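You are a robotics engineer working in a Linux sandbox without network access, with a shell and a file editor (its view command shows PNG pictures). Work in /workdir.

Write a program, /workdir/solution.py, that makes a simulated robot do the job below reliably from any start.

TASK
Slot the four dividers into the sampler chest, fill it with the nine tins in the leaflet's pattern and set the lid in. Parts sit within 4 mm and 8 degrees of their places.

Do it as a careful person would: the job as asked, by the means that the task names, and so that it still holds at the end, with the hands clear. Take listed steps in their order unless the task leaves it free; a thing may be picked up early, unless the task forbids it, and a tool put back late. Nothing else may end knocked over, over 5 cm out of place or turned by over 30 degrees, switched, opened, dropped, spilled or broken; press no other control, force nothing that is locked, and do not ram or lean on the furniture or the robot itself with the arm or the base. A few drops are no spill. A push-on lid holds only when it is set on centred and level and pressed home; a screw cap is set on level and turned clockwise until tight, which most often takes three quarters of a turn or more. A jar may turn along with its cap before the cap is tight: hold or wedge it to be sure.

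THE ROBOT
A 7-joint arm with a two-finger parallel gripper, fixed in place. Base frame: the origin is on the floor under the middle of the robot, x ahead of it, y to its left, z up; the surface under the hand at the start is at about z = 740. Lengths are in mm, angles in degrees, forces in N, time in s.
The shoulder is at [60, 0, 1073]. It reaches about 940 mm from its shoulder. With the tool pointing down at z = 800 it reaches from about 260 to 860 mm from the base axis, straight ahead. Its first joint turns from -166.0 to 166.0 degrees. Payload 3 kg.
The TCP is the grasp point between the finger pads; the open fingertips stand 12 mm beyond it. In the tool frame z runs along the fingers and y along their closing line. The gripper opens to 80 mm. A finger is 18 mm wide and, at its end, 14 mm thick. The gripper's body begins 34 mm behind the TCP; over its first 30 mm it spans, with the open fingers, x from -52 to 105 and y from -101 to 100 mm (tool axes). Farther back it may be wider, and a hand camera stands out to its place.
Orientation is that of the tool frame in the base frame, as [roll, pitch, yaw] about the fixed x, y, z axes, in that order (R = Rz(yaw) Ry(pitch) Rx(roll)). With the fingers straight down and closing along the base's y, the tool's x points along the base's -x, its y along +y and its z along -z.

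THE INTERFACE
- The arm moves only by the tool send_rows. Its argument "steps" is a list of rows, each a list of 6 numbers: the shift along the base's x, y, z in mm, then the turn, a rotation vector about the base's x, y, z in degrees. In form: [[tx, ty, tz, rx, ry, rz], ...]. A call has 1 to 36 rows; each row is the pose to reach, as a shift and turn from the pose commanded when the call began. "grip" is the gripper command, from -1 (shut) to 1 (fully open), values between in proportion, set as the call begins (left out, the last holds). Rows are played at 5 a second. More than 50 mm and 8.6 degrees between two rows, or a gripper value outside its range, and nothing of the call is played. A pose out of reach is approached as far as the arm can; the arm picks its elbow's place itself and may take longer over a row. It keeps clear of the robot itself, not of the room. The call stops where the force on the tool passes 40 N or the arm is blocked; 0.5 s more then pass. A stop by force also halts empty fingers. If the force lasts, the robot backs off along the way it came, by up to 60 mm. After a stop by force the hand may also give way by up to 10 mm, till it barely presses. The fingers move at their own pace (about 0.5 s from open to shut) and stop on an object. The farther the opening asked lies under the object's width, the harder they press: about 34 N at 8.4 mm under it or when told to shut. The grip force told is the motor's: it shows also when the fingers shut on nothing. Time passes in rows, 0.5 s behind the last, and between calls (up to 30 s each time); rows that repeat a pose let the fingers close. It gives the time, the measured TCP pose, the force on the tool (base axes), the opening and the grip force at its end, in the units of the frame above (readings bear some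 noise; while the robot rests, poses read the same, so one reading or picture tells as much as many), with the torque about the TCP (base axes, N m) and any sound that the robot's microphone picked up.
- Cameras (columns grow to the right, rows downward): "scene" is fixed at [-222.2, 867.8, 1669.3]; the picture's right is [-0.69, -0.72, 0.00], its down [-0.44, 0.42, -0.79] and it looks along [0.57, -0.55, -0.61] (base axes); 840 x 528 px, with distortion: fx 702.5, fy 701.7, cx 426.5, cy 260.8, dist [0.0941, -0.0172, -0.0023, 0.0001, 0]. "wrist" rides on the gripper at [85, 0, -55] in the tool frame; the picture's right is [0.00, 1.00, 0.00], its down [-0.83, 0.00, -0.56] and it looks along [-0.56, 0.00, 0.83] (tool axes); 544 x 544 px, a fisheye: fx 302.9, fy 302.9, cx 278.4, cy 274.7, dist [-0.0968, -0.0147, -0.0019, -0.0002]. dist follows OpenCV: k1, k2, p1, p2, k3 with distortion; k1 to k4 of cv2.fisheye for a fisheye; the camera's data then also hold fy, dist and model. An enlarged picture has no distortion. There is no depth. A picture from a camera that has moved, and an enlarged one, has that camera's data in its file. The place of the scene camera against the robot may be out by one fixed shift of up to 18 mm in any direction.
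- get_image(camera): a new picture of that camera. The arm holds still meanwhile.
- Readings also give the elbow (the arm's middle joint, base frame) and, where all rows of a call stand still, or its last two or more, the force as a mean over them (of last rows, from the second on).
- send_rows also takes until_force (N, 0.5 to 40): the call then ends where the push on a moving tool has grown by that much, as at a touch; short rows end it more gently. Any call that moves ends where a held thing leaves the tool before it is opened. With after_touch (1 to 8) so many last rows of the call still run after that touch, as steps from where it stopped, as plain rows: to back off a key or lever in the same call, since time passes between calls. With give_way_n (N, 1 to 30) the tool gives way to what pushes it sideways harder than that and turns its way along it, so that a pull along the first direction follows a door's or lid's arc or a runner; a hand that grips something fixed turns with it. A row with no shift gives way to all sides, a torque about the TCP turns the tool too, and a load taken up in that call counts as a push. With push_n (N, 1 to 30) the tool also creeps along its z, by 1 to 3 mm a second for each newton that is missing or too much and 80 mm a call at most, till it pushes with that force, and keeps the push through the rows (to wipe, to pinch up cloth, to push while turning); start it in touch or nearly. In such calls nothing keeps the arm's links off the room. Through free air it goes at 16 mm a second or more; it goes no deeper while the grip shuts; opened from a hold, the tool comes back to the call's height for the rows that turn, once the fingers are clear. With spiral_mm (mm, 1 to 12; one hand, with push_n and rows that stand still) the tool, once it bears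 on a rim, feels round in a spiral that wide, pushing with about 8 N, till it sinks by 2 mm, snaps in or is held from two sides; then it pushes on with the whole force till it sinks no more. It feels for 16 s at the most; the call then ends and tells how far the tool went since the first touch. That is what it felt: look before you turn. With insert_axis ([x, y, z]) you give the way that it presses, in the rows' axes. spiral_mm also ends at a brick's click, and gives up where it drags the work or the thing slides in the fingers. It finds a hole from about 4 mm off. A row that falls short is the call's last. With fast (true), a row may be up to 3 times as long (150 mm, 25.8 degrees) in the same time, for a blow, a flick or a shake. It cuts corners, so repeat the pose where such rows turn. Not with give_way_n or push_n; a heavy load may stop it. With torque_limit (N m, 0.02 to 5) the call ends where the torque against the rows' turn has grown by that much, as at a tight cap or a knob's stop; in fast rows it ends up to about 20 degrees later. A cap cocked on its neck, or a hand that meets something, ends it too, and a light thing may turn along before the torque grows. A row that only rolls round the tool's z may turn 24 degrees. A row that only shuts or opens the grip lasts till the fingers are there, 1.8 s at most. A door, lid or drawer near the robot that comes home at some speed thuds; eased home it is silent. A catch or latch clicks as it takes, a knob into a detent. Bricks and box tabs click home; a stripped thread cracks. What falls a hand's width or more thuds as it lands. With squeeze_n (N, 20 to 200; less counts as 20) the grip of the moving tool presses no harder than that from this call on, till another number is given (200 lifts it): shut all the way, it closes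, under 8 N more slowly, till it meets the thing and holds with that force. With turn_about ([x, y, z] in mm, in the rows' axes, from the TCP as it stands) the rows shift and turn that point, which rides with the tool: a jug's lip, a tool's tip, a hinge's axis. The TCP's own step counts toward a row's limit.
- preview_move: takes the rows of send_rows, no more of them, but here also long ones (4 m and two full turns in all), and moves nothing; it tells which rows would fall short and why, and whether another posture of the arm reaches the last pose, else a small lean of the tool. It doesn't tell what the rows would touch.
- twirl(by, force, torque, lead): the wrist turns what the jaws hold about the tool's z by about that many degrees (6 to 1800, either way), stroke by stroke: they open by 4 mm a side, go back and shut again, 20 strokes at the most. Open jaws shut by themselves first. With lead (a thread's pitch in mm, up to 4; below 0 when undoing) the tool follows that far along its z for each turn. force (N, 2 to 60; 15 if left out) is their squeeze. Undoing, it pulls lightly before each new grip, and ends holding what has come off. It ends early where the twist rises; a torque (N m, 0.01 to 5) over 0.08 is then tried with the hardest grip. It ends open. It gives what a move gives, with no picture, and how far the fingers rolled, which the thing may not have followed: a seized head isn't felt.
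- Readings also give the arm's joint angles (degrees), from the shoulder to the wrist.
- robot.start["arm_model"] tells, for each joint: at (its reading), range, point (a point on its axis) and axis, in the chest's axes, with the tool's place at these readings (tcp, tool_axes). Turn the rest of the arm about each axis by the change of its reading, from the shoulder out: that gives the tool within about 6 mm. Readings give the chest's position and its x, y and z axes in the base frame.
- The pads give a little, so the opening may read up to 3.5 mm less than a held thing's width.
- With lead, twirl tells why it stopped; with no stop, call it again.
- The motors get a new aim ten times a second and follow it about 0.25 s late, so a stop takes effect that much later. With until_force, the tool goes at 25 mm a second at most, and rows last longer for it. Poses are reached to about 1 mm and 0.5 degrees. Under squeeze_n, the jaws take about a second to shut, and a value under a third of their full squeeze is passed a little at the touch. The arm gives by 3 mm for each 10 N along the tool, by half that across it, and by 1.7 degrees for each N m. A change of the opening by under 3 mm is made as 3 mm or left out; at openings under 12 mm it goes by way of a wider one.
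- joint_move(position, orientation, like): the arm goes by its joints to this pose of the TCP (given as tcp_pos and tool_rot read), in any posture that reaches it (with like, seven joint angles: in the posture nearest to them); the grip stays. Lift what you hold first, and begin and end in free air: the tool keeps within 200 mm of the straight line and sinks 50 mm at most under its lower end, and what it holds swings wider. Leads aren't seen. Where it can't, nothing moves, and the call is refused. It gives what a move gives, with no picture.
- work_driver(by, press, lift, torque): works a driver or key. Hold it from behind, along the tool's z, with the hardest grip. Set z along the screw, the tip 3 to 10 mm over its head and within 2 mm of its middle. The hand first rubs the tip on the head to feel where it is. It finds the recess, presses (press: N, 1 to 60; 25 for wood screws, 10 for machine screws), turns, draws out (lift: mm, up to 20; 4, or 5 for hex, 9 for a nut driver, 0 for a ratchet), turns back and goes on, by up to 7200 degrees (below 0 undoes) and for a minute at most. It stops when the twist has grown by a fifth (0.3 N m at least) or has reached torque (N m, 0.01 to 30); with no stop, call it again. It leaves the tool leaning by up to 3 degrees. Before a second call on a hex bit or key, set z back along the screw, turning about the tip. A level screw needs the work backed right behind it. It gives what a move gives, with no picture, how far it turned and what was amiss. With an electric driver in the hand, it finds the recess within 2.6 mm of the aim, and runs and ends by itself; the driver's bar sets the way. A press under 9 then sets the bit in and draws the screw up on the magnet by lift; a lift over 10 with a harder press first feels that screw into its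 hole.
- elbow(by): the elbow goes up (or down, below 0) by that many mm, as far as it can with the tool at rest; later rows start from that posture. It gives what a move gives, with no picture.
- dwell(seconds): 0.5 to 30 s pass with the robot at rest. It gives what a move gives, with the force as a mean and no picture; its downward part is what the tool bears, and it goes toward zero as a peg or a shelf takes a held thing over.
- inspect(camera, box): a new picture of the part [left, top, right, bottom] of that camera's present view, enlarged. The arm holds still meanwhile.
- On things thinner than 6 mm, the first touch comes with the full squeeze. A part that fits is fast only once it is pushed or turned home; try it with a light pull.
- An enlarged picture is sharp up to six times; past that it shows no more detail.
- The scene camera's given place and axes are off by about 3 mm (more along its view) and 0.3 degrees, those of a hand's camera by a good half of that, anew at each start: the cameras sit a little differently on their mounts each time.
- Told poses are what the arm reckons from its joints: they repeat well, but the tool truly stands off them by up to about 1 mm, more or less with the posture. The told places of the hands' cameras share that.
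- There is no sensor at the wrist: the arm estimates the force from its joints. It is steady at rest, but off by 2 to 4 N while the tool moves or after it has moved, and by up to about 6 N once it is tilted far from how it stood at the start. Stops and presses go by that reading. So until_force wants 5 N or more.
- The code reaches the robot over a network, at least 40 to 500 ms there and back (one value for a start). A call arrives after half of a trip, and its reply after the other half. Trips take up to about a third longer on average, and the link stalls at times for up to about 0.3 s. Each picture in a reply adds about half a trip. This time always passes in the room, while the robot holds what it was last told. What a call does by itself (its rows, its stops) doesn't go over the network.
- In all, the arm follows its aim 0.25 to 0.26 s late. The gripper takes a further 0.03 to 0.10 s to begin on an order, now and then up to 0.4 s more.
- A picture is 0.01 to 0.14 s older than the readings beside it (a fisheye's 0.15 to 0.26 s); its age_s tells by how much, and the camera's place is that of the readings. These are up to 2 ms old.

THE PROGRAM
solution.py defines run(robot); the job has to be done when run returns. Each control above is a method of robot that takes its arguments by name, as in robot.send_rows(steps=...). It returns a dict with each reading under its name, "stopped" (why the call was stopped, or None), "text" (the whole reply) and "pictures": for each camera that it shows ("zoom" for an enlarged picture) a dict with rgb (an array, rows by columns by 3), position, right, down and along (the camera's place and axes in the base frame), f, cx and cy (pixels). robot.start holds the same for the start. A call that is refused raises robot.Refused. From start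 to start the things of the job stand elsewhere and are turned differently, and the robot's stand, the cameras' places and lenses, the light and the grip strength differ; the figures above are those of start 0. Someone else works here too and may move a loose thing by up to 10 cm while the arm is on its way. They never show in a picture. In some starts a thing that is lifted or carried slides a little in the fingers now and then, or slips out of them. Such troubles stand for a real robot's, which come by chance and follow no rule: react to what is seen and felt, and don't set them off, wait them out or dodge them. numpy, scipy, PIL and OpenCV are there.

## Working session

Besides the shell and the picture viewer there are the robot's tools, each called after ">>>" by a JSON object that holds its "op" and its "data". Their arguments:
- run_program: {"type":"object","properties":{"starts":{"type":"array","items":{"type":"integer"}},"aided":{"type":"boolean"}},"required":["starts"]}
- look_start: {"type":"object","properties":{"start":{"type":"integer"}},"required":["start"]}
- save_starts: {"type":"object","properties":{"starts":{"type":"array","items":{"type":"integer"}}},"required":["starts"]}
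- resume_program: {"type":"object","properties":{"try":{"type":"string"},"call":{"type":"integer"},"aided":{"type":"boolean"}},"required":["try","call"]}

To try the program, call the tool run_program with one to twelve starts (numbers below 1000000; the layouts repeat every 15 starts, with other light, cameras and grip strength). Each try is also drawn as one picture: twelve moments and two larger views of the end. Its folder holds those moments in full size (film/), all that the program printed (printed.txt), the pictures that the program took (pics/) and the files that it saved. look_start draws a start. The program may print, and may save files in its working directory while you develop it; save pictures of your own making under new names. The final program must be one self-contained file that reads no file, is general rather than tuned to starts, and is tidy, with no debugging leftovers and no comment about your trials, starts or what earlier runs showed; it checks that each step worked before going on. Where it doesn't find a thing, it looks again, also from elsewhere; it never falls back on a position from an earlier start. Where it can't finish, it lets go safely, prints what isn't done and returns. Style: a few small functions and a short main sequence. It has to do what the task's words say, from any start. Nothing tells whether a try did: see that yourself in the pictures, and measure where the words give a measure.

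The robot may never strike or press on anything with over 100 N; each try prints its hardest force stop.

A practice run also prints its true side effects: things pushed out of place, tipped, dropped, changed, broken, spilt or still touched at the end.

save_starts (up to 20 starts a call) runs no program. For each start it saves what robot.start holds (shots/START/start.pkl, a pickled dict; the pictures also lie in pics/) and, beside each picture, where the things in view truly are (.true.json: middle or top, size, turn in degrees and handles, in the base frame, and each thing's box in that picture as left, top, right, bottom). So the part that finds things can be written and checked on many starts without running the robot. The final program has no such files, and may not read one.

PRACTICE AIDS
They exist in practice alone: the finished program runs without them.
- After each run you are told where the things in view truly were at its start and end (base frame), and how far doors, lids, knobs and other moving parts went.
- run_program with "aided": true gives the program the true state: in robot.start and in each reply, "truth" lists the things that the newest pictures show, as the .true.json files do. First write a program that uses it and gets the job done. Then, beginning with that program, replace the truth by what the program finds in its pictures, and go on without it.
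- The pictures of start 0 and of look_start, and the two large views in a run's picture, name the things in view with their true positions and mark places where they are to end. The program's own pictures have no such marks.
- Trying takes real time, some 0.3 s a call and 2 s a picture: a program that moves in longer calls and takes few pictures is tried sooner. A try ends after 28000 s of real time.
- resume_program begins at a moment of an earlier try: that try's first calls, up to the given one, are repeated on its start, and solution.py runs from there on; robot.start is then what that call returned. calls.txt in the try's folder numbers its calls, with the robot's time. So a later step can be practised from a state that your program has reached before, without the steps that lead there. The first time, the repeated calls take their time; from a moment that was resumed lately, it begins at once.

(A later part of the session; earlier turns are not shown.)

```bash
cd /workdir; cat src/c_arm.py
```

```text
# ---------------------------------------------------------------- the hand's shape and reach

def finger_boxes(gap):
    y = gap / 2
    one = np.array([[(-9, y, -12), (9, y + 14, 11)], [(-11, y + 3, 11), (11, y + 30, 34)]])
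    return np.concatenate([one, np.sort(one * [1, -1, 1], axis=1)])


BODY_BOXES = np.array([[(-34, -101, 34), (52, 101, 130)],
                       [(-105, -25, 34), (-34, 25, 100)],
                       [(-70, -70, 130), (70, 70, 300)]])


def lowest(T, boxes):
    """Height of the lowest corner of the boxes when their frame stands at T."""
    return T[2, 3] + (boxes * T[2, :3]).min(1).sum(1).min()


def clearance(T, boxes, obstacles):
    """Least distance from the boxes to the obstacle points and to the table."""
    points = apply(np.linalg.inv(T), obstacles)
    points = points[np.linalg.norm(points, axis=1) < 330][:, None]
    outside = np.maximum(np.maximum(boxes[:, 0] - points, points - boxes[:, 1]), 0)
    return np.linalg.norm(outside, axis=2).min(initial=lowest(T, boxes) - TABLE + 10)


def polar(T):
    """Distance, bearing and height of the TCP; twist, lean and roll of the hand."""
    x, y, z, yaw, pitch, roll = numbers(T)
    direction = bearing((x, y))
    twist = (yaw - direction + 135) % 360 - 135
    return np.array([np.hypot(x - SHOULDER[0], y - SHOULDER[1]), direction, z, twist, pitch, roll])


def strain(T):
    """How hard a pose of the hand is for the arm: 0 when easy, over 1 when out of reach."""
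    x, y, z = apply(np.linalg.inv(T), SHOULDER)
    stretch = np.hypot(np.hypot(x, y) - 88, z - 207)
    twist = (135 - np.degrees(np.arctan2(-y, -x))) % 360 - 135
    return max(0, (stretch - 680) / 32, (360 - stretch) / 80, (abs(twist - 45) - 125) / 27)


def sweep(A, B, bulge):
    """Rows from A to B round the arm's first joint, bulging inward and upward by so much."""
    a, b = polar(A), polar(B)

    def rows(count):
        shares = np.linspace(0, 1, count + 1)[:, None]
        way = a + shares * (b - a) + np.sin(np.pi * shares) * [-bulge[0], 0, bulge[1], 0, 0, 0]
        return [radial(*p[:3]) @ pose(0, 0, 0, *p[3:]) for p in way]

    steps = [np.divide(apart(P, Q), (36, 7.5)).max() for P, Q in itertools.pairwise(rows(12))]
    return rows(int(max(steps) * 12) + 1)[1:]


# ---------------------------------------------------------------- the arm

class Arm:
    """Moves the hand and takes its pictures; load is the part held, hold the hand's pose on it."""

    def __init__(self, robot):
        self.robot, self.mount, self.load, self.hold = robot, np.eye(4), None, None
        self.note(robot.start)
        self.aim = self.hand
        self.finder = View(robot.start["pictures"]["wrist"], self.hand, self.mount)

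    def note(self, reply):
        self.hand = pose(*reply["tcp_pos"], *reply["tool_rot"][::-1]) @ pose(pitch=180)
        self.gap = reply["finger_gap"]

    def play(self, poses, **options):
        """Goes through the poses; tells whether it came to the last one."""
        for first in range(0, len(poses), 36):
            batch = poses[first:first + 36]
            turns = Rotation.from_matrix([P[:3, :3] @ self.aim[:3, :3].T for P in batch])
            rows = np.c_[[P[:3, 3] - self.aim[:3, 3] for P in batch], turns.as_rotvec(degrees=True)]
            reply = self.robot.send_rows(steps=rows.tolist(), **options)
            self.note(reply)
            arrived = not reply["stopped"] and near(self.hand, batch[-1], 4, 3)
            steady = arrived and near(self.hand, batch[-1], 1.3, 0.7)
            self.aim = blend(batch[-1], self.hand, 0.2) if steady else self.hand
            if self.load and self.gap < 0.45 * self.load.kind.handle[1]:
                name, self.load = self.load.kind.name, None
                raise Mishap(f"the {name} left the fingers")
            if not arrived:
                return False
        return True

    def slide(self, T, step=15.0, **options):
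        """Goes straight to T; tells whether it got there."""
        count = int(np.divide(apart(self.aim, T), (step, 5)).max()) + 1
        return self.play([blend(self.aim, T, (k + 1) / count) for k in range(count)], **options)

    def feel(self, T, force=10, step=4.0):
        """Goes slowly toward T and stops at a touch; tells whether it got there."""
        return self.slide(T, step, until_force=force)

    def grip(self, gap):
        self.play([self.aim], grip=min(gap / 40 - 1, 1))

    def shape(self):
        return np.r_[finger_boxes(self.gap), BODY_BOXES]

    def held(self):
        """The pose of the load."""
        return self.hand @ np.linalg.inv(self.hold)

    def room(self, T, obstacles):
        """Clearance of the hand and its load with the hand at T."""
        room = clearance(T, self.shape(), obstacles)
        if self.load:
            held = T @ np.linalg.inv(self.hold)
            room = min(room, clearance(held, extent(self.load.kind.size)[None], obstacles))
        return room

    def travel(self, T, obstacles, **options):
        """Goes to T through free air by the least detour that keeps its distance."""
        wanted = min(self.room(self.aim, obstacles), self.room(T, obstacles), 18) - 3
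        for bulge in sorted(itertools.product((0, 40, 90, 150, 230), (0, 25, 70, 150)), key=sum):
            way = sweep(self.aim, T, bulge)
            if all(strain(P) < 1.1 and self.room(P, obstacles) >= wanted for P in way[:-1]):
                if self.play(way + [T], **options):
                    return
                raise Mishap("the arm was stopped on its way")
        raise Mishap("there is no free way for the arm")

    def look(self, points=None):
        """A new picture, enlarged on the points where they fill little of it."""
        self.finder.seat = self.hand @ CAMERA
        uv = self.finder.pixels(points).clip(0, 543) if points is not None else None
        if uv is not None and 8 < np.ptp(uv, axis=0).min() and np.ptp(uv, axis=0).max() < 340:
            box = np.int32([uv.min(0), uv.max(0)]).ravel().tolist()
            picture = self.robot.inspect(camera="wrist", box=box)["pictures"]["zoom"]
        else:
            picture = self.robot.get_image(camera="wrist")["pictures"]["wrist"]
        view = View(picture, self.hand, self.mount)
        for box in finger_boxes(self.gap):
            view.hide(apply(self.hand, spread(*box, 50)))
        return view
```

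```bash
cd /workdir; cat src/d_bench.py
```

```text
# ---------------------------------------------------------------- the parts

@dataclass(eq=False)
class Kind:
    """A kind of part: its size, its edges, the size of its handle, and the upright holds on it."""
    name: str
    size: tuple
    model: np.ndarray
    handle: tuple
    holds: list
    colour: str = ""


@dataclass(eq=False)
class Part:
    kind: Kind
    pose: np.ndarray


def holds(height, turn_step, shifts=(0,)):
    return [pose(shift, 0, height, turn) for turn in range(0, 360, turn_step) for shift in shifts]


DIVIDERS = {size: Kind(name, size, divider_model(size, WOOD), size, holds(44, 180, (0, -cell, cell)))
            for name, size, cell in (("long divider", LONG, 56.5), ("short divider", SHORT, 46.5))}
TINS = {colour: Kind(f"{colour} tin", TIN, tin_model(colour), TIN, holds(50, 90), colour)
        for colour in PAINT_TINT}
COVER = Kind("lid", LID, LID_FRAME, (KNOB_WIDTH, KNOB_WIDTH), holds(22, 30))
CELLS = [(column, row) for row in (1, 0, -1) for column in (-1, 0, 1)]


# ---------------------------------------------------------------- finding things from above

def find_flat(views, model, area, what, turn=180):
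    T, score = match(views, model, area, 330, 600, 2, range(0, turn, 3))
    if score < 0.3:
        raise Mishap(f"the {what} is not to be seen")
    return fit(views, model, T, (5, 5, 0, 3, 0, 0), (5, 3))[0]


def find_leaflet(views, area):
    """The pose of the leaflet's foot: the spot where a white sheet best fills its outline."""
    table = table_tone(views)
    inside = lattice(np.linspace(-195, 195, 6), np.linspace(-135, 135, 4), [0])
    beside = lattice((-230, 230), (-135, -45, 45), [0])
    front = lattice(np.linspace(-195, 195, 6), [-20], [0])
    probes = np.r_[apply(SHEET_FACE, np.r_[inside, beside]), front]
    weights = np.r_[np.ones(len(inside)), -1.5 * np.ones(len(beside) + len(front))]
    spots = raster(area @ pose(200), 300, 400, 20).reshape(-1, 1, 3)
    best = (-np.inf, None)
    for yaw in numbers(area)[3] - 90 + np.arange(-60, 61, 6):
        points = spots + apply(pose(yaw=yaw), probes)
        scores = sum((view.sees(points) & has_colour(view.sample(points), table, "white")) @ weights
                     for view in views)
        if scores.max() > best[0]:
            best = scores.max(), pose(*spots[scores.argmax(), 0], yaw)
    T, share = fit(views, SHEET_BORDER, best[1], (15, 15, 0, 5, 0, 0), (25, 12, 6))
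    if share < 0.3:
        raise Mishap("the leaflet is not to be seen")
    return T


def read_pattern(views, leaflet):
    """The colour of each cell in the leaflet's plan of the chest from above."""
    inks = {"green": (0.1, -0.1), "red": (0.58, 0.0), "yellow": (0.35, -0.4)}
    patches = np.array([(101 + 26 * column, -105 + 21.5 * row, 0) for column, row in CELLS])
    points = apply(leaflet @ SHEET_FACE, patches[:, None] + lattice((-8, 8), (-6, 0, 6), [0]))
    tones = [view.sample(points) for view in views if view.sees(points).all()]
    if not tones:
        raise Mishap("the leaflet's plan is hidden")
    tones = np.median(np.concatenate(tones, 1), 1) - table_tone(views)
    return [min(inks, key=lambda ink: np.hypot(*(np.subtract(inks[ink], (r - g, b - g)))))
            for r, g, b in tones]


def find_tins(views, area, chest):
    """The tins that stand outside the chest, the clearest first."""
    points, found = raster(area, 380, 620, 3), []
    outside = (np.abs(apply(np.linalg.inv(chest), points)[..., :2]) > (97, 82)).any(-1)
    for colour, kind in TINS.items():
        votes = ndimage.gaussian_filter(outside * columns(views, points, colour, (12, 25, 38, 50)), 3)
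        peaks, count = ndimage.label((votes == ndimage.maximum_filter(votes, 25)) & (votes > 0.25))
        for peak in range(count):
            T, score = match(views, kind.model, pose(*points[peaks == peak + 1][0]), 26, 26, 1,
                             range(0, 180, 6))
            if score > 0.17:
                found.append((score, Part(kind, T)))
    return [part for _, part in sorted(found, key=lambda entry: -entry[0])]


def find_tall_things(views, area, known):
    """Points on the carton: brown columns that stand clear of the known things."""
    points = raster(area, 500, 700, 12)
    tall = ndimage.binary_opening(columns(views, points, "brown", (30, 60, 90, 120)) > 0.7, np.ones((3, 3)))
    for T, radius in known:
        tall &= np.linalg.norm(points - T[:3, 3], axis=-1) > radius
    return points[tall] + [0, 0, 135]


class Bench:
    """What is known of the table: the chest, the loose parts and what else is in the way."""

    def __init__(self, robot):
        camera = robot.start["pictures"]["scene"]
        reach = (TABLE + 30 - camera["position"][2]) / camera["along"][2]
        self.middle = bearing(np.add(camera["position"], np.multiply(camera["along"], reach)))
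        self.area = radial(640, self.middle, TABLE)
        self.chest = self.rack = self.pattern = None
        self.parts, self.placed, self.slots = [], [], list(RACK_SLOTS)
        self.fixtures = np.zeros((0, 3))

    def obstacles(self, but=None):
        tops = [top_face(part.pose, part.kind.size) for part in self.parts if part is not but]
        if self.chest is not None:
            tops.append(apply(self.chest, outline(*CHEST, ANY, trim=0, step=8)[:, 0]))
        return np.concatenate(tops + [self.fixtures])

    def free_spot(self):
        """The roomiest spot of bare table within easy reach."""
        points = raster(self.area, 250, 400, 10)
        bare = ndimage.minimum_filter(ndimage.median_filter(columns(self.views, points, "table", [0]), 3), 7)
        distance = np.linalg.norm(points[..., :2] - SHOULDER[:2], axis=-1)
        points = points[(bare > 0.4) & (distance > 440) & (distance < 720)]
        if not len(points):
            raise Mishap("there is no bare table to put a thing on")
        room = spatial.KDTree(self.obstacles()[:, :2]).query(points[:, :2])[0]
        return pose(*points[room.argmax()])

    def take_stock(self, views):
        """Finds everything anew in views from above."""
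        self.views = views
        chest = find_flat(views, CHEST_BAND, self.area, "chest")
        facing = radial(0, self.middle - 90, TABLE) if self.chest is None else self.chest
        self.chest = chest if chest[:3, 0] @ facing[:3, 0] > 0 else chest @ pose(yaw=180)
        leaflet = find_leaflet(views, self.area)
        pattern = self.pattern or read_pattern(views, leaflet)
        parts = [Part(COVER, find_flat(views, LID_FRAME, self.area, "lid"))]
        if self.slots:
            slots = [(DIVIDERS[size], pose(0, y, RACK_FLOOR)) for y, size in self.slots]
            model = np.concatenate([moved(T, kind.model) for kind, T in slots])
            self.rack = find_flat(views, model, self.area, "rack", 360)
            parts += [Part(kind, self.rack @ T) for kind, T in slots]
        tins = find_tins(views, self.area, self.chest)
        for kind in TINS.values():
            needed = pattern.count(kind.colour) - self.placed.count(kind)
            found = [tin for tin in tins if tin.kind is kind]
            if len(found) < needed:
                raise Mishap(f"a {kind.name} is not to be seen")
            parts += found[:needed]
        sheet = apply(leaflet @ SHEET_FACE, spread((-215, -150, 0), (215, 155, 0), 15))
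        known = [(self.chest, 170), (self.rack, 160)] + [(part.pose, 60) for part in parts]
        self.fixtures = np.r_[sheet, top_face(self.rack, RACK), find_tall_things(views, self.area, known)]
        self.parts, self.pattern = parts, pattern
```

```bash
cd /workdir; cat src/e_steps.py
```

```text
# ---------------------------------------------------------------- planning a grip

AIR = TABLE + CHEST[2] + 20
LEANS = (0, 12, -12, 22, -22, 30, -30, 38, -38, 45, -45)


def width_of(kind, hold):
    """The width of a part's handle along the closing line."""
    return KNOB_WIDTH if kind is COVER else round(np.abs(hold[:2, 1]) @ kind.handle[:2])


def above(T, boxes, height):
    """T moved up or down until the lowest of the boxes is at this height."""
    return raised(T, height - lowest(T, boxes))


def carrying(T, hold, height=AIR):
    """The hand's pose that holds a part over T with its foot at this height."""
    return raised(T, height - T[2, 3]) @ hold


def letting_go(kind, T, hold):
    """Where the hand opens: a tin is let go in its cell once the fingers reach the chest's rim."""
    hand = T @ hold
    if kind.colour and T[2, 3] > TABLE + 1:
        return above(hand, np.r_[finger_boxes(0), BODY_BOXES], TABLE + CHEST[2] + 2.5)
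    return hand


def grip_cost(part, target, hold, obstacles):
    """How awkward it is to take a part to the target in this hold; infinite where it can't be."""
    cost = abs(numbers(hold)[4]) / 30 + abs(hold[0, 3]) / 30
    width = width_of(part.kind, hold)
    for T, hand, gap in ((part.pose, part.pose @ hold, min(width + 18, 80)),
                         (target, letting_go(part.kind, target, hold), width + 10)):
        effort = max(strain(hand), strain(carrying(T, hold)))
        if effort > 1:
            return np.inf
        fingers, body = (clearance(hand, boxes, obstacles) for boxes in (finger_boxes(gap), BODY_BOXES))
        if fingers < 2 or body < 4:
            return np.inf
        cost += 2 * effort ** 2 + 2 / fingers + 12 / body + abs(polar(hand)[3]) / 400
    return cost


def plan_grips(bench, parts, targets, upright_holds):
    """For each part and upright hold, the best lean and target: (part, hold, target), best first."""
    plans = []
    for part in parts:
        obstacles = bench.obstacles(but=part)
        for upright in upright_holds:
            options = [(upright @ pose(pitch=lean), target) for lean in LEANS for target in targets]
            costs = [grip_cost(part, target, hold, obstacles) for hold, target in options]
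            plans.append((min(costs), part, *options[np.argmin(costs)]))
    return [plan[1:] for plan in sorted(plans, key=lambda plan: plan[0]) if plan[0] < np.inf]


# ---------------------------------------------------------------- looking

OVERLOOKS = ((520, -32, 1150, 15), (620, -11, 1150, 0), (520, 11, 1150, 0), (600, 32, 1150, -15),
             (640, 20, 1100, 30), (480, 0, 1120, 0), (640, -24, 1100, -20), (560, -42, 1120, 30))


def survey(arm, bench):
    """Takes stock from high up, from further places as long as something is missing."""
    views = []
    for distance, side, height, twist in OVERLOOKS:
        arm.travel(radial(distance, bench.middle + side, height) @ pose(yaw=twist), bench.obstacles(), grip=1)
        views.append(arm.look())
        if len(views) >= 4:
            try:
                return bench.take_stock(views[-4:])
            except Mishap as mishap:
                missing = mishap
    raise missing


def over_chest(arm, bench, attitude, offset=(0, 0, 0)):
    """The nearest good place from which a hand in this attitude sees the whole chest."""
    hand = attitude.copy()
    hand[:3, 3] = apply(bench.chest, (0, 0, 160)) + attitude[:3, :3] @ offset
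    obstacles = bench.obstacles()
    while (strain(hand) > 0.7 or arm.room(hand, obstacles) < 15) and polar(hand)[0] > 400:
        hand[:3, 3] -= radial(0, bearing(hand[:3, 3]), 0)[:3, 0] * 10
    return hand


def calibrate(arm, bench):
    """Fits the camera's seat on the hand to views of the chest from four sides."""
    stations = ((-90, (10, 45, 0)), (0, (45, -35, 40)), (90, (10, -45, 0)), (180, (45, 35, 40)))
    for _ in range(3):
        views = []
        for twist, offset in stations:
            attitude = pose(yaw=bearing(bench.chest[:3, 3]) + twist)
            arm.travel(over_chest(arm, bench, attitude, offset), bench.obstacles())
            views.append(arm.look())
        chest = match(views, CHEST_BAND, bench.chest, 120, 120, 2, range(-30, 31, 2))[0]
        bench.chest, share = fit(views, CHEST_RIM, chest, (5, 5, 0, 3, 0, 0), (8, 5, 3, 1.5, 1),
                                 mount_give=(2, 2, 2, 0.1, 0.1, 0.1))
        if share > 0.65 and near(views[0].mount, np.eye(4), 12, 1):
            arm.mount = views[0].mount
            return
    raise Mishap("the views of the chest do not agree")


def track_chest(arm, bench, attitude):
    """Looks at the chest from over it, and again if it stands elsewhere than it did."""
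    for _ in range(3):
        arm.travel(over_chest(arm, bench, attitude), bench.obstacles())
        view = arm.look()
        if arm.load and arm.load.kind is not COVER:
            view.hide(apply(arm.held(), spread(*extent(arm.load.kind.size, 3), 25)))
        chest, share = fit([view], CHEST_RIM, bench.chest, (3, 3, 0, 2, 0, 0), (3, 2, 1))
        if share > 0.5:
            bench.chest = blend(bench.chest, chest, 0.5) if near(chest, bench.chest, 1.5, 1) else chest
            return
        chest, score = match([view], CHEST_BAND, bench.chest, 120, 120, 1.5, range(-40, 41, 2))
        if score > 0.2:
            bench.chest = chest
    raise Mishap("the chest is not where it stood")


def locate(arm, part):
    """The pose of a part that stands under the hand."""
    kind = part.kind
    view = arm.look(apply(part.pose, spread(*extent(kind.size, 20), 50)))
    window, yaws = ((25, 25), range(-90, 90, 3)) if kind.colour else ((25, 15), range(-12, 13))
    T, score = match([view], kind.model, part.pose, *window, 0.5, yaws)
    T, share = fit([view], kind.model, T, (2, 2, 0, 3, 0, 0), (1.5, 1))
    if score < 0.25 or share < 0.4:
        raise Mishap(f"the {kind.name} is not where it stood")
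    return T


def check_hold(arm):
    """Measures how the held part sits in the fingers."""
    kind, held = arm.load.kind, arm.held()
    if kind is COVER:
        T, share = fit([arm.look()], kind.model, held, (3, 0.3, 3, 5, 4, 1), (8, 4, 2, 1), about=arm.hand)
    elif kind.colour:
        views, ring = [arm.look(apply(held, spread((-30, -30, 50), (30, 30, 60), 60)))], ring_model(kind.colour)
        slides = (raised(arm.hand, -drop) @ pose(pitch=pitch) @ np.linalg.inv(arm.hold)
                  for drop in (0, -2.5, 2.5, 5, 8, 11) for pitch in (0, -3, 3, -6, 6, -10, 10))
        T, _ = max((match(views, ring, T, 14, 14, 0.5) for T in slides), key=lambda found: found[1])
        T, share = fit(views, ring, T, (5, 1, 5, 0, 5, 0), (1.5, 1, 0.7), about=T @ arm.hold)
    else:
        points = apply(held, kind.model[:, 0])
        points = points[apply(np.linalg.inv(arm.hand), points)[:, 0] < -10]
        view = arm.look(np.r_[points + 12, points - 12])
        T, share = fit([view], divider_model(kind.size, ANY), held, (3, 0.3, 0, 0.3, 0, 0), (4, 2, 1), about=arm.hand)
    if share > 0.55:
        arm.hold = between(T, arm.hand)


# ---------------------------------------------------------------- handling

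def withdraw(arm, height=AIR):
    """Goes straight up until the hand and its load are over everything."""
    rise = height - lowest(arm.aim, arm.shape())
    if arm.load:
        rise = max(rise, height - lowest(arm.held(), extent(arm.load.kind.size)[None]))
    if rise > 1:
        arm.slide(raised(arm.aim, rise))


def let_go(arm):
    top = arm.held()[2, 3] + arm.load.kind.size[2]
    arm.load = None
    arm.grip(arm.gap + 11)
    withdraw(arm, max(AIR, top + 8))


def pick_up(arm, bench, part, hold):
    """Grips a part after a close look and lifts it; gives False if it stands otherwise than planned."""
    kind, expected = part.kind, part.pose
    width, height = width_of(kind, hold), max(AIR, expected[2, 3] + kind.size[2] + 25)
    arm.travel(above(expected @ hold, arm.shape(), height), bench.obstacles(), grip=min((width + 18) / 40 - 1, 1))
    part.pose = locate(arm, part)
    if not near(part.pose, expected, 6, 6):
        return False
    arm.slide(above(part.pose @ hold, arm.shape(), height - 12))
    if not arm.feel(part.pose @ hold, step=5):
        raise Mishap(f"the hand met something on its way down to the {kind.name}")
    arm.grip(0)
    least = width if width in kind.handle else kind.handle[1]
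    if not max(least - 3.5, least / 2) < arm.gap < width + 2:
        gap = arm.gap
        arm.grip(width + 18)
        raise Mishap(f"the fingers shut to {gap} mm on the {kind.name}")
    arm.load, arm.hold = part, between(part.pose, arm.hand)
    bench.parts.remove(part)
    withdraw(arm)
    return True


def set_down(arm, bench, target):
    """Puts the load down outside the chest."""
    part = arm.load
    arm.travel(carrying(target, arm.hold), bench.obstacles())
    arm.feel(raised(target @ arm.hold, -2))
    if arm.held()[2, 3] > target[2, 3] + 15:
        withdraw(arm)
        raise Mishap(f"something is in the way of putting the {part.kind.name} down")
    let_go(arm)
    part.pose = target
    bench.parts.append(part)


def bring_nearer(arm, bench, tins):
    """Moves a tin that no grip takes to its cell to a spot where every grip is open."""
    spot = bench.free_spot()
    targets = [spot @ pose(yaw=yaw) for yaw in range(0, 360, 45)]
    plans = plan_grips(bench, tins, targets, holds(54, 90)) or plan_grips(bench, tins, targets, holds(54, 15))
    if not plans:
        raise Mishap(f"a {tins[0].kind.name} is out of reach")
    tin, hold, target = plans[0]
    if pick_up(arm, bench, tin, hold):
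        set_down(arm, bench, target)


def fetch(arm, bench, kind, seat, attempt):
    """Picks up the handiest part of a kind; gives the seat, turned as it suits the grip."""
    parts = [part for part in bench.parts if part.kind is kind]
    for _ in range(6):
        plans = plan_grips(bench, parts, [bench.chest @ seat @ pose(yaw=yaw) for yaw in (0, 180)], kind.holds)
        if plans:
            part, hold, target = plans[attempt // 2 % len(plans)]
            if pick_up(arm, bench, part, hold):
                return between(bench.chest, target)
            parts = [part]
        elif kind.colour:
            bring_nearer(arm, bench, parts)
    raise Mishap(f"no grip takes a {kind.name} to its place")


def lower_into(arm, bench, seat):
    """Lowers the held part into its seat, looking anew each time that it catches on something."""
    kind = arm.load.kind
    for _ in range(4):
        track_chest(arm, bench, bench.chest @ seat @ arm.hold)
        target = bench.chest @ seat
        arm.travel(carrying(target, arm.hold), bench.obstacles())
        check_hold(arm)
        arm.slide(carrying(target, arm.hold, AIR - 10))
        end = letting_go(kind, target, arm.hold)
        arm.feel(end if kind.colour else raised(end, -2), step=3)
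        if arm.hand[2, 3] - end[2, 3] < (3 if kind is COVER else 12):
            return
        withdraw(arm)
    raise Mishap(f"the {kind.name} catches on its way in")


def press_home(arm, kind, target):
    """Presses on a part's top with shut fingers; gives how far over its right height it lies."""
    tips = finger_boxes(0)[::2]
    corners = spread(tips[1, 0], tips[0, 1], 50) @ arm.aim[:3, :3].T
    hand = arm.aim.copy()
    hand[:3, 3] = apply(target, (arm.hold[0, 3], 0, kind.size[2]))
    hand[:3, 3] -= corners[corners[:, 2] < corners[:, 2].min() + 2].mean(0)
    arm.slide(raised(hand, arm.aim[2, 3] - hand[2, 3]), grip=-1)
    arm.feel(raised(hand, -7), step=3)
    height = arm.hand[2, 3] - hand[2, 3]
    withdraw(arm, AIR + 15)
    return height


def install(arm, bench, kind, seat):
    """Brings a part of this kind into a seat in the chest, starting afresh after a mishap."""
    for attempt in range(2):
        try:
            if attempt:
                survey(arm, bench)
            seat = fetch(arm, bench, kind, seat, attempt)
            part = arm.load
            lower_into(arm, bench, seat)
            let_go(arm)
            if abs(press_home(arm, kind, bench.chest @ seat)) > 2.5:
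                raise Mishap(f"the {kind.name} does not sit at its height")
            bench.placed.append(kind)
            if kind in DIVIDERS.values():
                bench.slots.remove(min(bench.slots, key=lambda slot: abs(slot[0] - between(bench.rack, part.pose)[1, 3])))
            return
        except Mishap as mishap:
            print(f"{kind.name}: {mishap}")
            withdraw(arm)
            if arm.load:
                set_down(arm, bench, arm.load.pose)
    raise Mishap(f"the {kind.name} could not be put in")


def assembly_steps(pattern):
    """The parts in the leaflet's order, each with its seat in the chest's frame."""
    x, y = CELL_PITCH
    steps = [(DIVIDERS[LONG], pose(0, side * y / 2, CHEST_FLOOR)) for side in (1, -1)]
    steps += [(DIVIDERS[SHORT], pose(side * x / 2, 0, CHEST_FLOOR, 90)) for side in (-1, 1)]
    steps += [(TINS[colour], pose(column * x, row * y, CHEST_FLOOR))
              for colour, (column, row) in zip(pattern, CELLS)]
    return steps + [(COVER, pose(z=CHEST_LEDGE))]


def run(robot):
    arm, bench = Arm(robot), Bench(robot)
    try:
        survey(arm, bench)
        calibrate(arm, bench)
        for kind, seat in assembly_steps(bench.pattern):
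            install(arm, bench, kind, seat)
        print("The chest is assembled.")
    except (Mishap, robot.Refused) as mishap:
        print(f"Not finished: {mishap}; {len(bench.placed)} of 14 parts are in.")
    arm.slide(raised(arm.aim, 40))
```

```bash
cd /workdir; for f in srch s1 s2 s4 drop trace ld ed; do echo "#### $f"; cat dev/$f.py; done; ls runs; ls runs/008_* | head -30
```

```text
#### srch
def likeness(views, table, kind, poses, reach):
    model = kind.outline[np.linspace(0, len(kind.outline) - 1, 60).astype(int)]
    placed, agreeing, shown = moved(poses, model), 0, 15
    for view in views:
        core, inner, outer = (view.sample(placed[..., POINT, :] + way * placed[..., ACROSS, :]) for way in (-reach - 3, -reach, reach))
        edges = np.clip(fall(outer - inner, model[:, TINT]) / 0.3, -0.5, 1) * (has_colour(core, table, kind.colour) | (kind is COVER))
        shows = view.shows(placed)
        agreeing, shown = agreeing + (edges * shows).sum(1), shown + shows.sum(1)
    return agreeing / shown

def search(views, kind, around, radius, solids, rng):
    table, box = table_tone(views), kind.shape[0]
    middle = np.array([0, 0, kind.shape[:, 1, 2].max() / 2])
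    grid = raster(pose(*around[:2], TABLE), radius, radius, 4)
    space = np.array([grid + [0, 0, z] for z in range(2, 110, 4)])
    taken = np.any([gaps(T, shape + [(-3, -3, -2), (3, 3, -2)], space) == 0 for T, shape in solids], 0)
    spots = space[~taken & (np.array([columns(views, layer, kind.colour, [0]) for layer in space]) > 0.7)]
    probes = spread(*(box.mean(0) + (box - box.mean(0)) * 0.8), 25)
    cube = Rotation.create_group("O")
    def score(poses, reach):
        poses[:, 2, 3] += np.maximum(TABLE - 1 - poses[:, 2, 3] - (box * poses[:, None, 2, :3]).min(1).sum(1), 0)
        points = np.einsum("nij,pj->npi", poses[:, :3, :3], probes) + poses[:, None, :3, 3]
        cells = np.round((points - space[0, 0, 0]) / 4).astype(int)[..., ::-1].clip(0, np.subtract(taken.shape, 1))
        return likeness(views, table, kind, poses, reach) - taken[tuple(np.moveaxis(cells, -1, 0))].mean(1)
    count = N
    turns = (Rotation.from_rotvec(rng.normal(size=(count, 3)) * rng.choice([0, 0.4], (count, 1)))
             * Rotation.from_euler("z", rng.uniform(0, 7, (count, 1))) * cube[rng.integers(24, size=count)])
    poses = pivoted(turns, middle, rng.choice(spots, count))
    for reach, keep in SCHED:
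        poses = poses[np.argsort(-score(poses, reach))[:keep]]
        scores = score(poses, reach)
        for _ in range(STEPS):
            nudge = rng.normal(size=(keep, 6)) * reach * rng.choice([0, 0.4, 1.5], (keep, 6))
            pivots = rng.choice(kind.outline[:, POINT], keep)
            tried = poses @ pivoted(Rotation.from_rotvec(nudge[:, 3:] / np.linalg.norm(box[1] * (1 - np.eye(3)), axis=1)), pivots, pivots + nudge[:, :3])
            new = score(tried, reach)
            better = new > scores
            poses[better], scores[better] = tried[better], new[better]
    T = poses[scores.argmax()]
    options = [T @ F for F in pivoted(cube, middle, middle) if np.abs(np.abs(F[:3,:3]) @ np.ptp(box, axis=0) - np.ptp(box, axis=0)).max() < 20]
    fits = [fit(views, kind.model, P, (3, 3, 3, 4, 4, 4), (6, 3), about=P @ pose(*middle)) for P in options]
    fits.sort(key=lambda f: -f[1])
    return fits[0][0], scores.max(), [round(f[1],2) for f in fits[:6:2]], len(spots)
N=30000; STEPS=30; SCHED=((7,1500),(4,600),(2.5,200),(1.5,40))
#### s1
exec(open('../src/a_geometry.py').read()); exec(open('../src/b_vision.py').read())
import pickle,glob,os,time,sys
from v0 import sheet
np.set_printoptions(suppress=True,linewidth=200,precision=2)
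def finger_boxes(gap):
    y = gap / 2
    one = np.array([[(-9, y, -12), (9, y + 14, 11)], [(-11, y + 3, 11), (11, y + 30, 34)]])
    return np.concatenate([one, np.sort(one * [1, -1, 1], axis=1)])
@dataclass(eq=False)
class Kind:
    name:str; shape:np.ndarray; outline:np.ndarray; marks:np.ndarray; colour:str
    @property
    def model(s): return np.r_[s.outline,s.marks]
K={k.name:k for k in [Kind('long divider',extent(LONG)[None],divider_outline(LONG),divider_marks(LONG,28.25,13),'wood'),Kind('short divider',extent(SHORT)[None],divider_outline(SHORT),divider_marks(SHORT,23.25,-13),'wood'),
  *[Kind(c+' tin',extent(TIN)[None],tin_outline(c),tin_marks(c),c) for c in PAINT_TINT],Kind('lid',np.array([extent(LID),extent(KNOB)]),LID_FRAME,LID_FRAME[:0],'brown')]}
COVER=K['lid']
x,y,z=CHEST[0]/2,CHEST[1]/2,CHEST[2]
WALLS=np.array([[(-x,-y,0),(5-x,y,z)],[(x-5,-y,0),(x,y,z)],[(-x,-y,0),(x,5-y,z)],[(-x,y-5,0),(x,y,z)]])
class E: pass
def drops():
    out=[]
    for d in sorted(glob.glob('../runs/009_*')):
        log=pickle.load(open(d+'/log.pkl','rb')); truth={e[1]:e[2] for e in log if e[0]=='truth'}
        for e in log:
            if e[0]!='drop': continue
            x=E(); _,x.n,x.name,x.last,x.parts,x.chest,x.rack,x.placed,x.fixtures=e; x.run=os.path.basename(d)
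            vs=[v for v in log if v[0]=='view' and v[1]>x.n][:4]; x.views=[]; x.truth=[]
            for _,n,pic,hand,mount,gap,_,_ in vs:
                pic=dict(pic); pic['rgb']=cv2.imdecode(pic['rgb'],1); v=View(pic,hand,mount)
                for box in finger_boxes(gap): v.hide(apply(hand,spread(*box,50)))
                x.views.append(v); x.truth+=truth[n]
            seats=[pose(0,23.25,5),pose(0,-23.25,5),pose(-28.25,0,5,90),pose(28.25,0,5,90)]
            x.solids=[(T,K[n].shape) for n,T in x.parts]+[(x.chest,WALLS),(x.rack,extent(RACK)[None])]+[(x.chest@s,K[n].shape) for n,s in zip(x.placed,seats)]
            if len(vs)==4: out.append(x)
    return out
def draw(v,model,T,title=''):
    im=np.ascontiguousarray(np.clip(v.lens['rgb']*(230/np.percentile(v.lens['rgb'],99.5)),0,255).astype(np.uint8))
    P=moved(T,model); uv=v.pixels(P[v.shows(P),0]); c=v.pixels(apply(T,[0,0,25]))
    s=1.6; M=np.array([[s,0,160-c[0]*s],[0,s,160-c[1]*s]]); im=cv2.warpAffine(im,M,(320,320))
    for u,w in uv*s+M[:,2]: cv2.circle(im,(int(u*4),int(w*4)),2,(255,0,255),-1,shift=2)
    cv2.putText(im,title,(5,15),0,.45,(255,255,255)); return im
#### s2
exec(open('s1.py').read())
exec(open('srch.py').read())
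ims=[]
for d in drops():
    if sys.argv[1] not in d.name: continue
    t0=time.time(); k=K[d.name]
    try: T,s,sh,n=search(d.views,k,d.last[:3,3],170,d.solids,np.random.default_rng(int(sys.argv[2]) if len(sys.argv)>2 else 0))
    except ValueError as e: print(d.run,d.name,e); continue
    c=apply(T,[0,0,k.shape[:,1,2].max()/2])
    ts=[t for t in d.truth if t['name']==('sampler tin' if 'tin' in d.name else 'chest lid' if d.name=='lid' else d.name)]
    t=min(ts,key=lambda t:np.linalg.norm(c-t['centre']))
    print(d.run[-2:],d.name,f'{time.time()-t0:.0f}s spots {n} score {s:.2f}',*sh,'err',(c-t['centre']).round(1),'tilt',round(np.degrees(np.arccos(T[2,2]))),t['tilt'],'z',t['centre'][2],flush=True)
    ims.append(draw(d.views[1],k.model,T,d.run))
sheet(ims,5,f'/tmp/{sys.argv[1]}.png')
#### s4
exec(open('s1.py').read()); exec(open('srch.py').read())
ims=[]
for d in drops():
    if 'divider' not in d.name or d.run[-2:] not in('49','53','54'): continue
    k=K[d.name]; table=table_tone(d.views)
    t=min([t for t in d.truth if t['name']==d.name],key=lambda t:-t['tilt']*100+t['centre'][2])
    P=np.array([pose(*t['centre'],t['yaw'],roll=s*t['tilt'])@pose(z=-26) for s in(1,-1)])
    sc=[likeness(d.views,table,k,P,r) for r in(7,4,2.5,1.5)]; T=P[sc[1].argmax()]
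    print(d.run,t,np.max(sc,1),fit(d.views,k.model,T,(3,3,3,4,4,4),(6,3),about=T@pose(z=26))[1])
    ims+=[draw(v,k.model,T) for v in d.views]
sheet(ims,4)
#### drop


def look_round(arm, bench, point):
    views = []
    for twist in (-90, 0, 90, 180):
        hand = pose(point[0], point[1], TABLE + 220, bearing(point) + twist) @ pose(-40)
        while strain(hand) > 0.7 and polar(hand)[0] > 400:
            hand[:3, 3] -= radial(0, bearing(hand[:3, 3]), 0)[:3, 0] * 10
        arm.travel(hand, bench.obstacles(), grip=1)
        views.append(arm.look())
    return views


def drop(arm, bench, kind, seat, rng, share, tilt):
    seat = fetch(arm, bench, kind, seat, 0)
    part = arm.load
    try:
        way = sweep(arm.aim, carrying(bench.chest @ seat, arm.hold), (0, 0))
        way = [arm.aim] + way[:int(len(way) * share)]
        arm.play(way)
        arm.slide(raised(arm.aim, tilt * 0.8) @ pose(pitch=rng.uniform(-tilt, tilt), roll=rng.uniform(-tilt, tilt) * 0.6))
    except Mishap as m:
        print(m)
    last = arm.hand @ np.linalg.inv(arm.hold)
    arm.load = None
    arm.grip(80)
    _p('DROP', kind.name, _N[0], *numbers(last).round(1))
    _LOG.append(('drop', _N[0], kind.name, last, [(p.kind.name, p.pose) for p in bench.parts], bench.chest, bench.rack, [k.name for k in bench.placed], bench.fixtures))
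    arm.slide(raised(arm.aim, 30))
    look_round(arm, bench, last[:3, 3])


def run(robot):
    arm, bench = Arm(robot), Bench(robot)
    rng = np.random.default_rng(int(abs(robot.start["pictures"]["scene"]["position"][0]) * 10))
    try:
        survey(arm, bench)
        calibrate(arm, bench)
        steps = assembly_steps(bench.pattern)
        k = rng.integers(4)
        for kind, seat in steps[:k]:
            install(arm, bench, kind, seat)
        drop(arm, bench, *steps[k], rng, rng.uniform(0, 0.75), 8)
        drop(arm, bench, *steps[4 + rng.integers(9)], rng, rng.uniform(0, 0.6), 40)
        drop(arm, bench, *steps[13], rng, rng.uniform(0.1, 0.8), 8)
        drop(arm, bench, *steps[4 + rng.integers(9)], rng, rng.uniform(0.6, 1), 30)
    except Mishap as mishap:
        print(mishap)
#### trace


# ======== development trace (not part of the final program)
import pickle as _pk, time as _tm, functools as _ft
np.set_printoptions(suppress=True, linewidth=200, precision=2)
_LOG, _N = [], [0]
_KNOWN = ['stopped', 'text', 'time', 'tcp_pos', 'tool_rot', 'wrist_force', 'torque', 'finger_gap', 'gripper_force', 'joint angles', 'elbow', "joints allow a turn about the tool's z of", 'chest position', 'chest axes', 'pictures', 'truth', 'mean force']
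_OUT = open('trace.txt', 'w')
def _p(*a): print(*a, file=_OUT, flush=True)
class _Robot:
    def __init__(s, r): s.r = r; s.start = r.start; s.Refused = r.Refused
    def __getattr__(s, name):
        def call(**kw):
            _N[0] += 1
            r = getattr(s.r, name)(**kw)
            if 'tcp_pos' in r:
                o = {k: v for k, v in kw.items() if k != 'steps'}
                _p(f"  #{_N[0]} t{r['time']} {len(kw.get('steps', []))}rows {o} ->", r['tcp_pos'], r['tool_rot'], 'F', r['wrist_force'], 'gap', r['finger_gap'], (r['stopped'] or '').replace('the force on the tool changed by as much as was asked; the commanded pose now lies on the row\'s line, as far along as the tool got', 'TOUCH'), [(k, v) for k, v in r.items() if k not in _KNOWN and not k.startswith('stopped')] or '')
            else:
                _p(f"  #{_N[0]} {name}", kw.get('box', ''))
            if r.get('truth'): _LOG.append(('truth', _N[0], r['truth']))
            return r
        return call
def _show(x):
    if isinstance(x, np.ndarray) and x.shape == (4, 4): return str(numbers(x).round(2))
    if isinstance(x, (tuple, list)) and len(x) < 4: return ' '.join(map(_show, x))
    if isinstance(x, Kind): return x.name
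    if isinstance(x, Part): return x.kind.name + _show(x.pose)
    if isinstance(x, (float, np.floating)): return f'{x:.2f}'
    if isinstance(x, (bool, np.bool_, int, str)) or x is None: return str(x)
    return '.'
def _wrap(name, before=False):
    f = globals()[name]
    def g(*a, **k):
        if before: _p(name, *[_show(x) for x in a if _show(x) != '.'])
        try: r = f(*a, **k)
        except Mishap as m:
            _p(' ', name, 'MISHAP', m); raise
        if not before or r is not None: _p('   ', name, '=', _show(r))
        if name == 'check_hold': _p('    hold', _show(a[0].hold))
        if name == 'calibrate': _p('    mount', _show(a[0].mount))
        if name == 'survey': _p('    pattern', a[1].pattern, *['\n      ' + _show(p) for p in a[1].parts])
        return r
    globals()[name] = g
for _n in ('fit', 'locate'): _wrap(_n)
for _n in ('survey', 'calibrate', 'install', 'pick_up', 'lower_into', 'press_home', 'check_hold', 'track_chest', 'set_down', 'bring_nearer'): _wrap(_n, True)
_match = match
def match(*a, **k):
    r = _match(*a, **k)
    if len(a[1]) != 96: _p('    match =', _show(r))
    return r
_look = Arm.look
def _look2(s, *a, **k):
    v = _look(s, *a, **k)
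    _LOG.append(('view', _N[0], {k: x for k, x in v.lens.items()}, s.hand, s.mount, s.gap, s.hold if s.load else None, s.load.kind.name if s.load else None))
    return v
Arm.look = _look2
_run = run
def run(robot):
    try: _run(_Robot(robot))
    finally:
        for e in _LOG:
            if e[0] == 'view': e[2]['rgb'] = cv2.imencode('.png', e[2]['rgb'])[1]
        _pk.dump(_LOG, open('log.pkl', 'wb'))
#### ld
from lib import *
import pickle,glob,time,sys
from v0 import sheet
np.set_printoptions(suppress=True,linewidth=200,precision=2)
class E: pass
def load(run):
    out=[]; truth={}
    for e in pickle.load(open(f'../runs/{run}/log.pkl','rb')):
        if e[0]=='truth': truth[e[1]]=e[2]; continue
        if e[0]!='view': continue
        x=E(); _,x.n,x.pic,x.hand,x.mount,x.gap,x.hold,x.load=e; x.run=run
        x.pic['rgb']=cv2.imdecode(x.pic['rgb'],1); x.truth=truth.get(x.n); out.append(x)
    return out
def view(x,mount=None):
    v=View(x.pic,x.hand,x.mount if mount is None else mount)
    for box in finger_boxes(x.gap): v.hide(apply(x.hand,spread(*box,50)))
    return v
def draw(v,model,T,col=(255,0,255),title='',scale=1):
    im=np.ascontiguousarray(np.clip(v.lens['rgb']*(230/np.percentile(v.lens['rgb'],99.5)),0,255).astype(np.uint8))
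    im[v.clear==0]//=2
    if scale!=1: im=cv2.resize(im,None,fx=scale,fy=scale)
    if model is not None:
        for u,w in (v.pixels(apply(T,model[:,0]))+.5)*scale-.5: cv2.circle(im,(int(u*4),int(w*4)),3,col,-1,shift=2)
    cv2.putText(im,title,(5,15),0,.5,(255,255,255)); return im
KINDS={k.name:k for k in [*DIVIDERS.values(),*TINS.values(),COVER]}
#### ed
A,B,C,D,E=['/workdir/src/'+f for f in ('a_geometry.py','b_vision.py','c_arm.py','d_bench.py','e_steps.py')]
def sub(f,a,b,new):
    s=open(f).read(); i=s.index(a); j=s.index(b,i) if b else len(s); open(f,'w').write(s[:i]+new+s[j:])
def rep(f,a,b):
    s=open(f).read(); assert a in s,a; open(f,'w').write(s.replace(a,b))
002_start0
003_start0
004_start16
004_start17
004_start18
004_start21
004_start23
004_start24
004_start26
004_start28
005_start0
006_start30
006_start37
007_start31
007_start32
007_start33
007_start34
007_start35
007_start36
008_start30
008_start31
008_start33
008_start34
008_start36
008_start40
009_start45
009_start46
009_start47
009_start48
009_start49
009_start50
009_start51
009_start52
009_start53
009_start54
009_start56
009_start57
runs/008_start30:
calls.txt
film
film.png
log.pkl
pics
printed.txt
solution.py
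trace.txt

runs/008_start31:
calls.txt
film
film.png
log.pkl
pics
printed.txt
solution.py
trace.txt

runs/008_start33:
calls.txt
film
film.png
log.pkl
pics
printed.txt
solution.py
trace.txt
```

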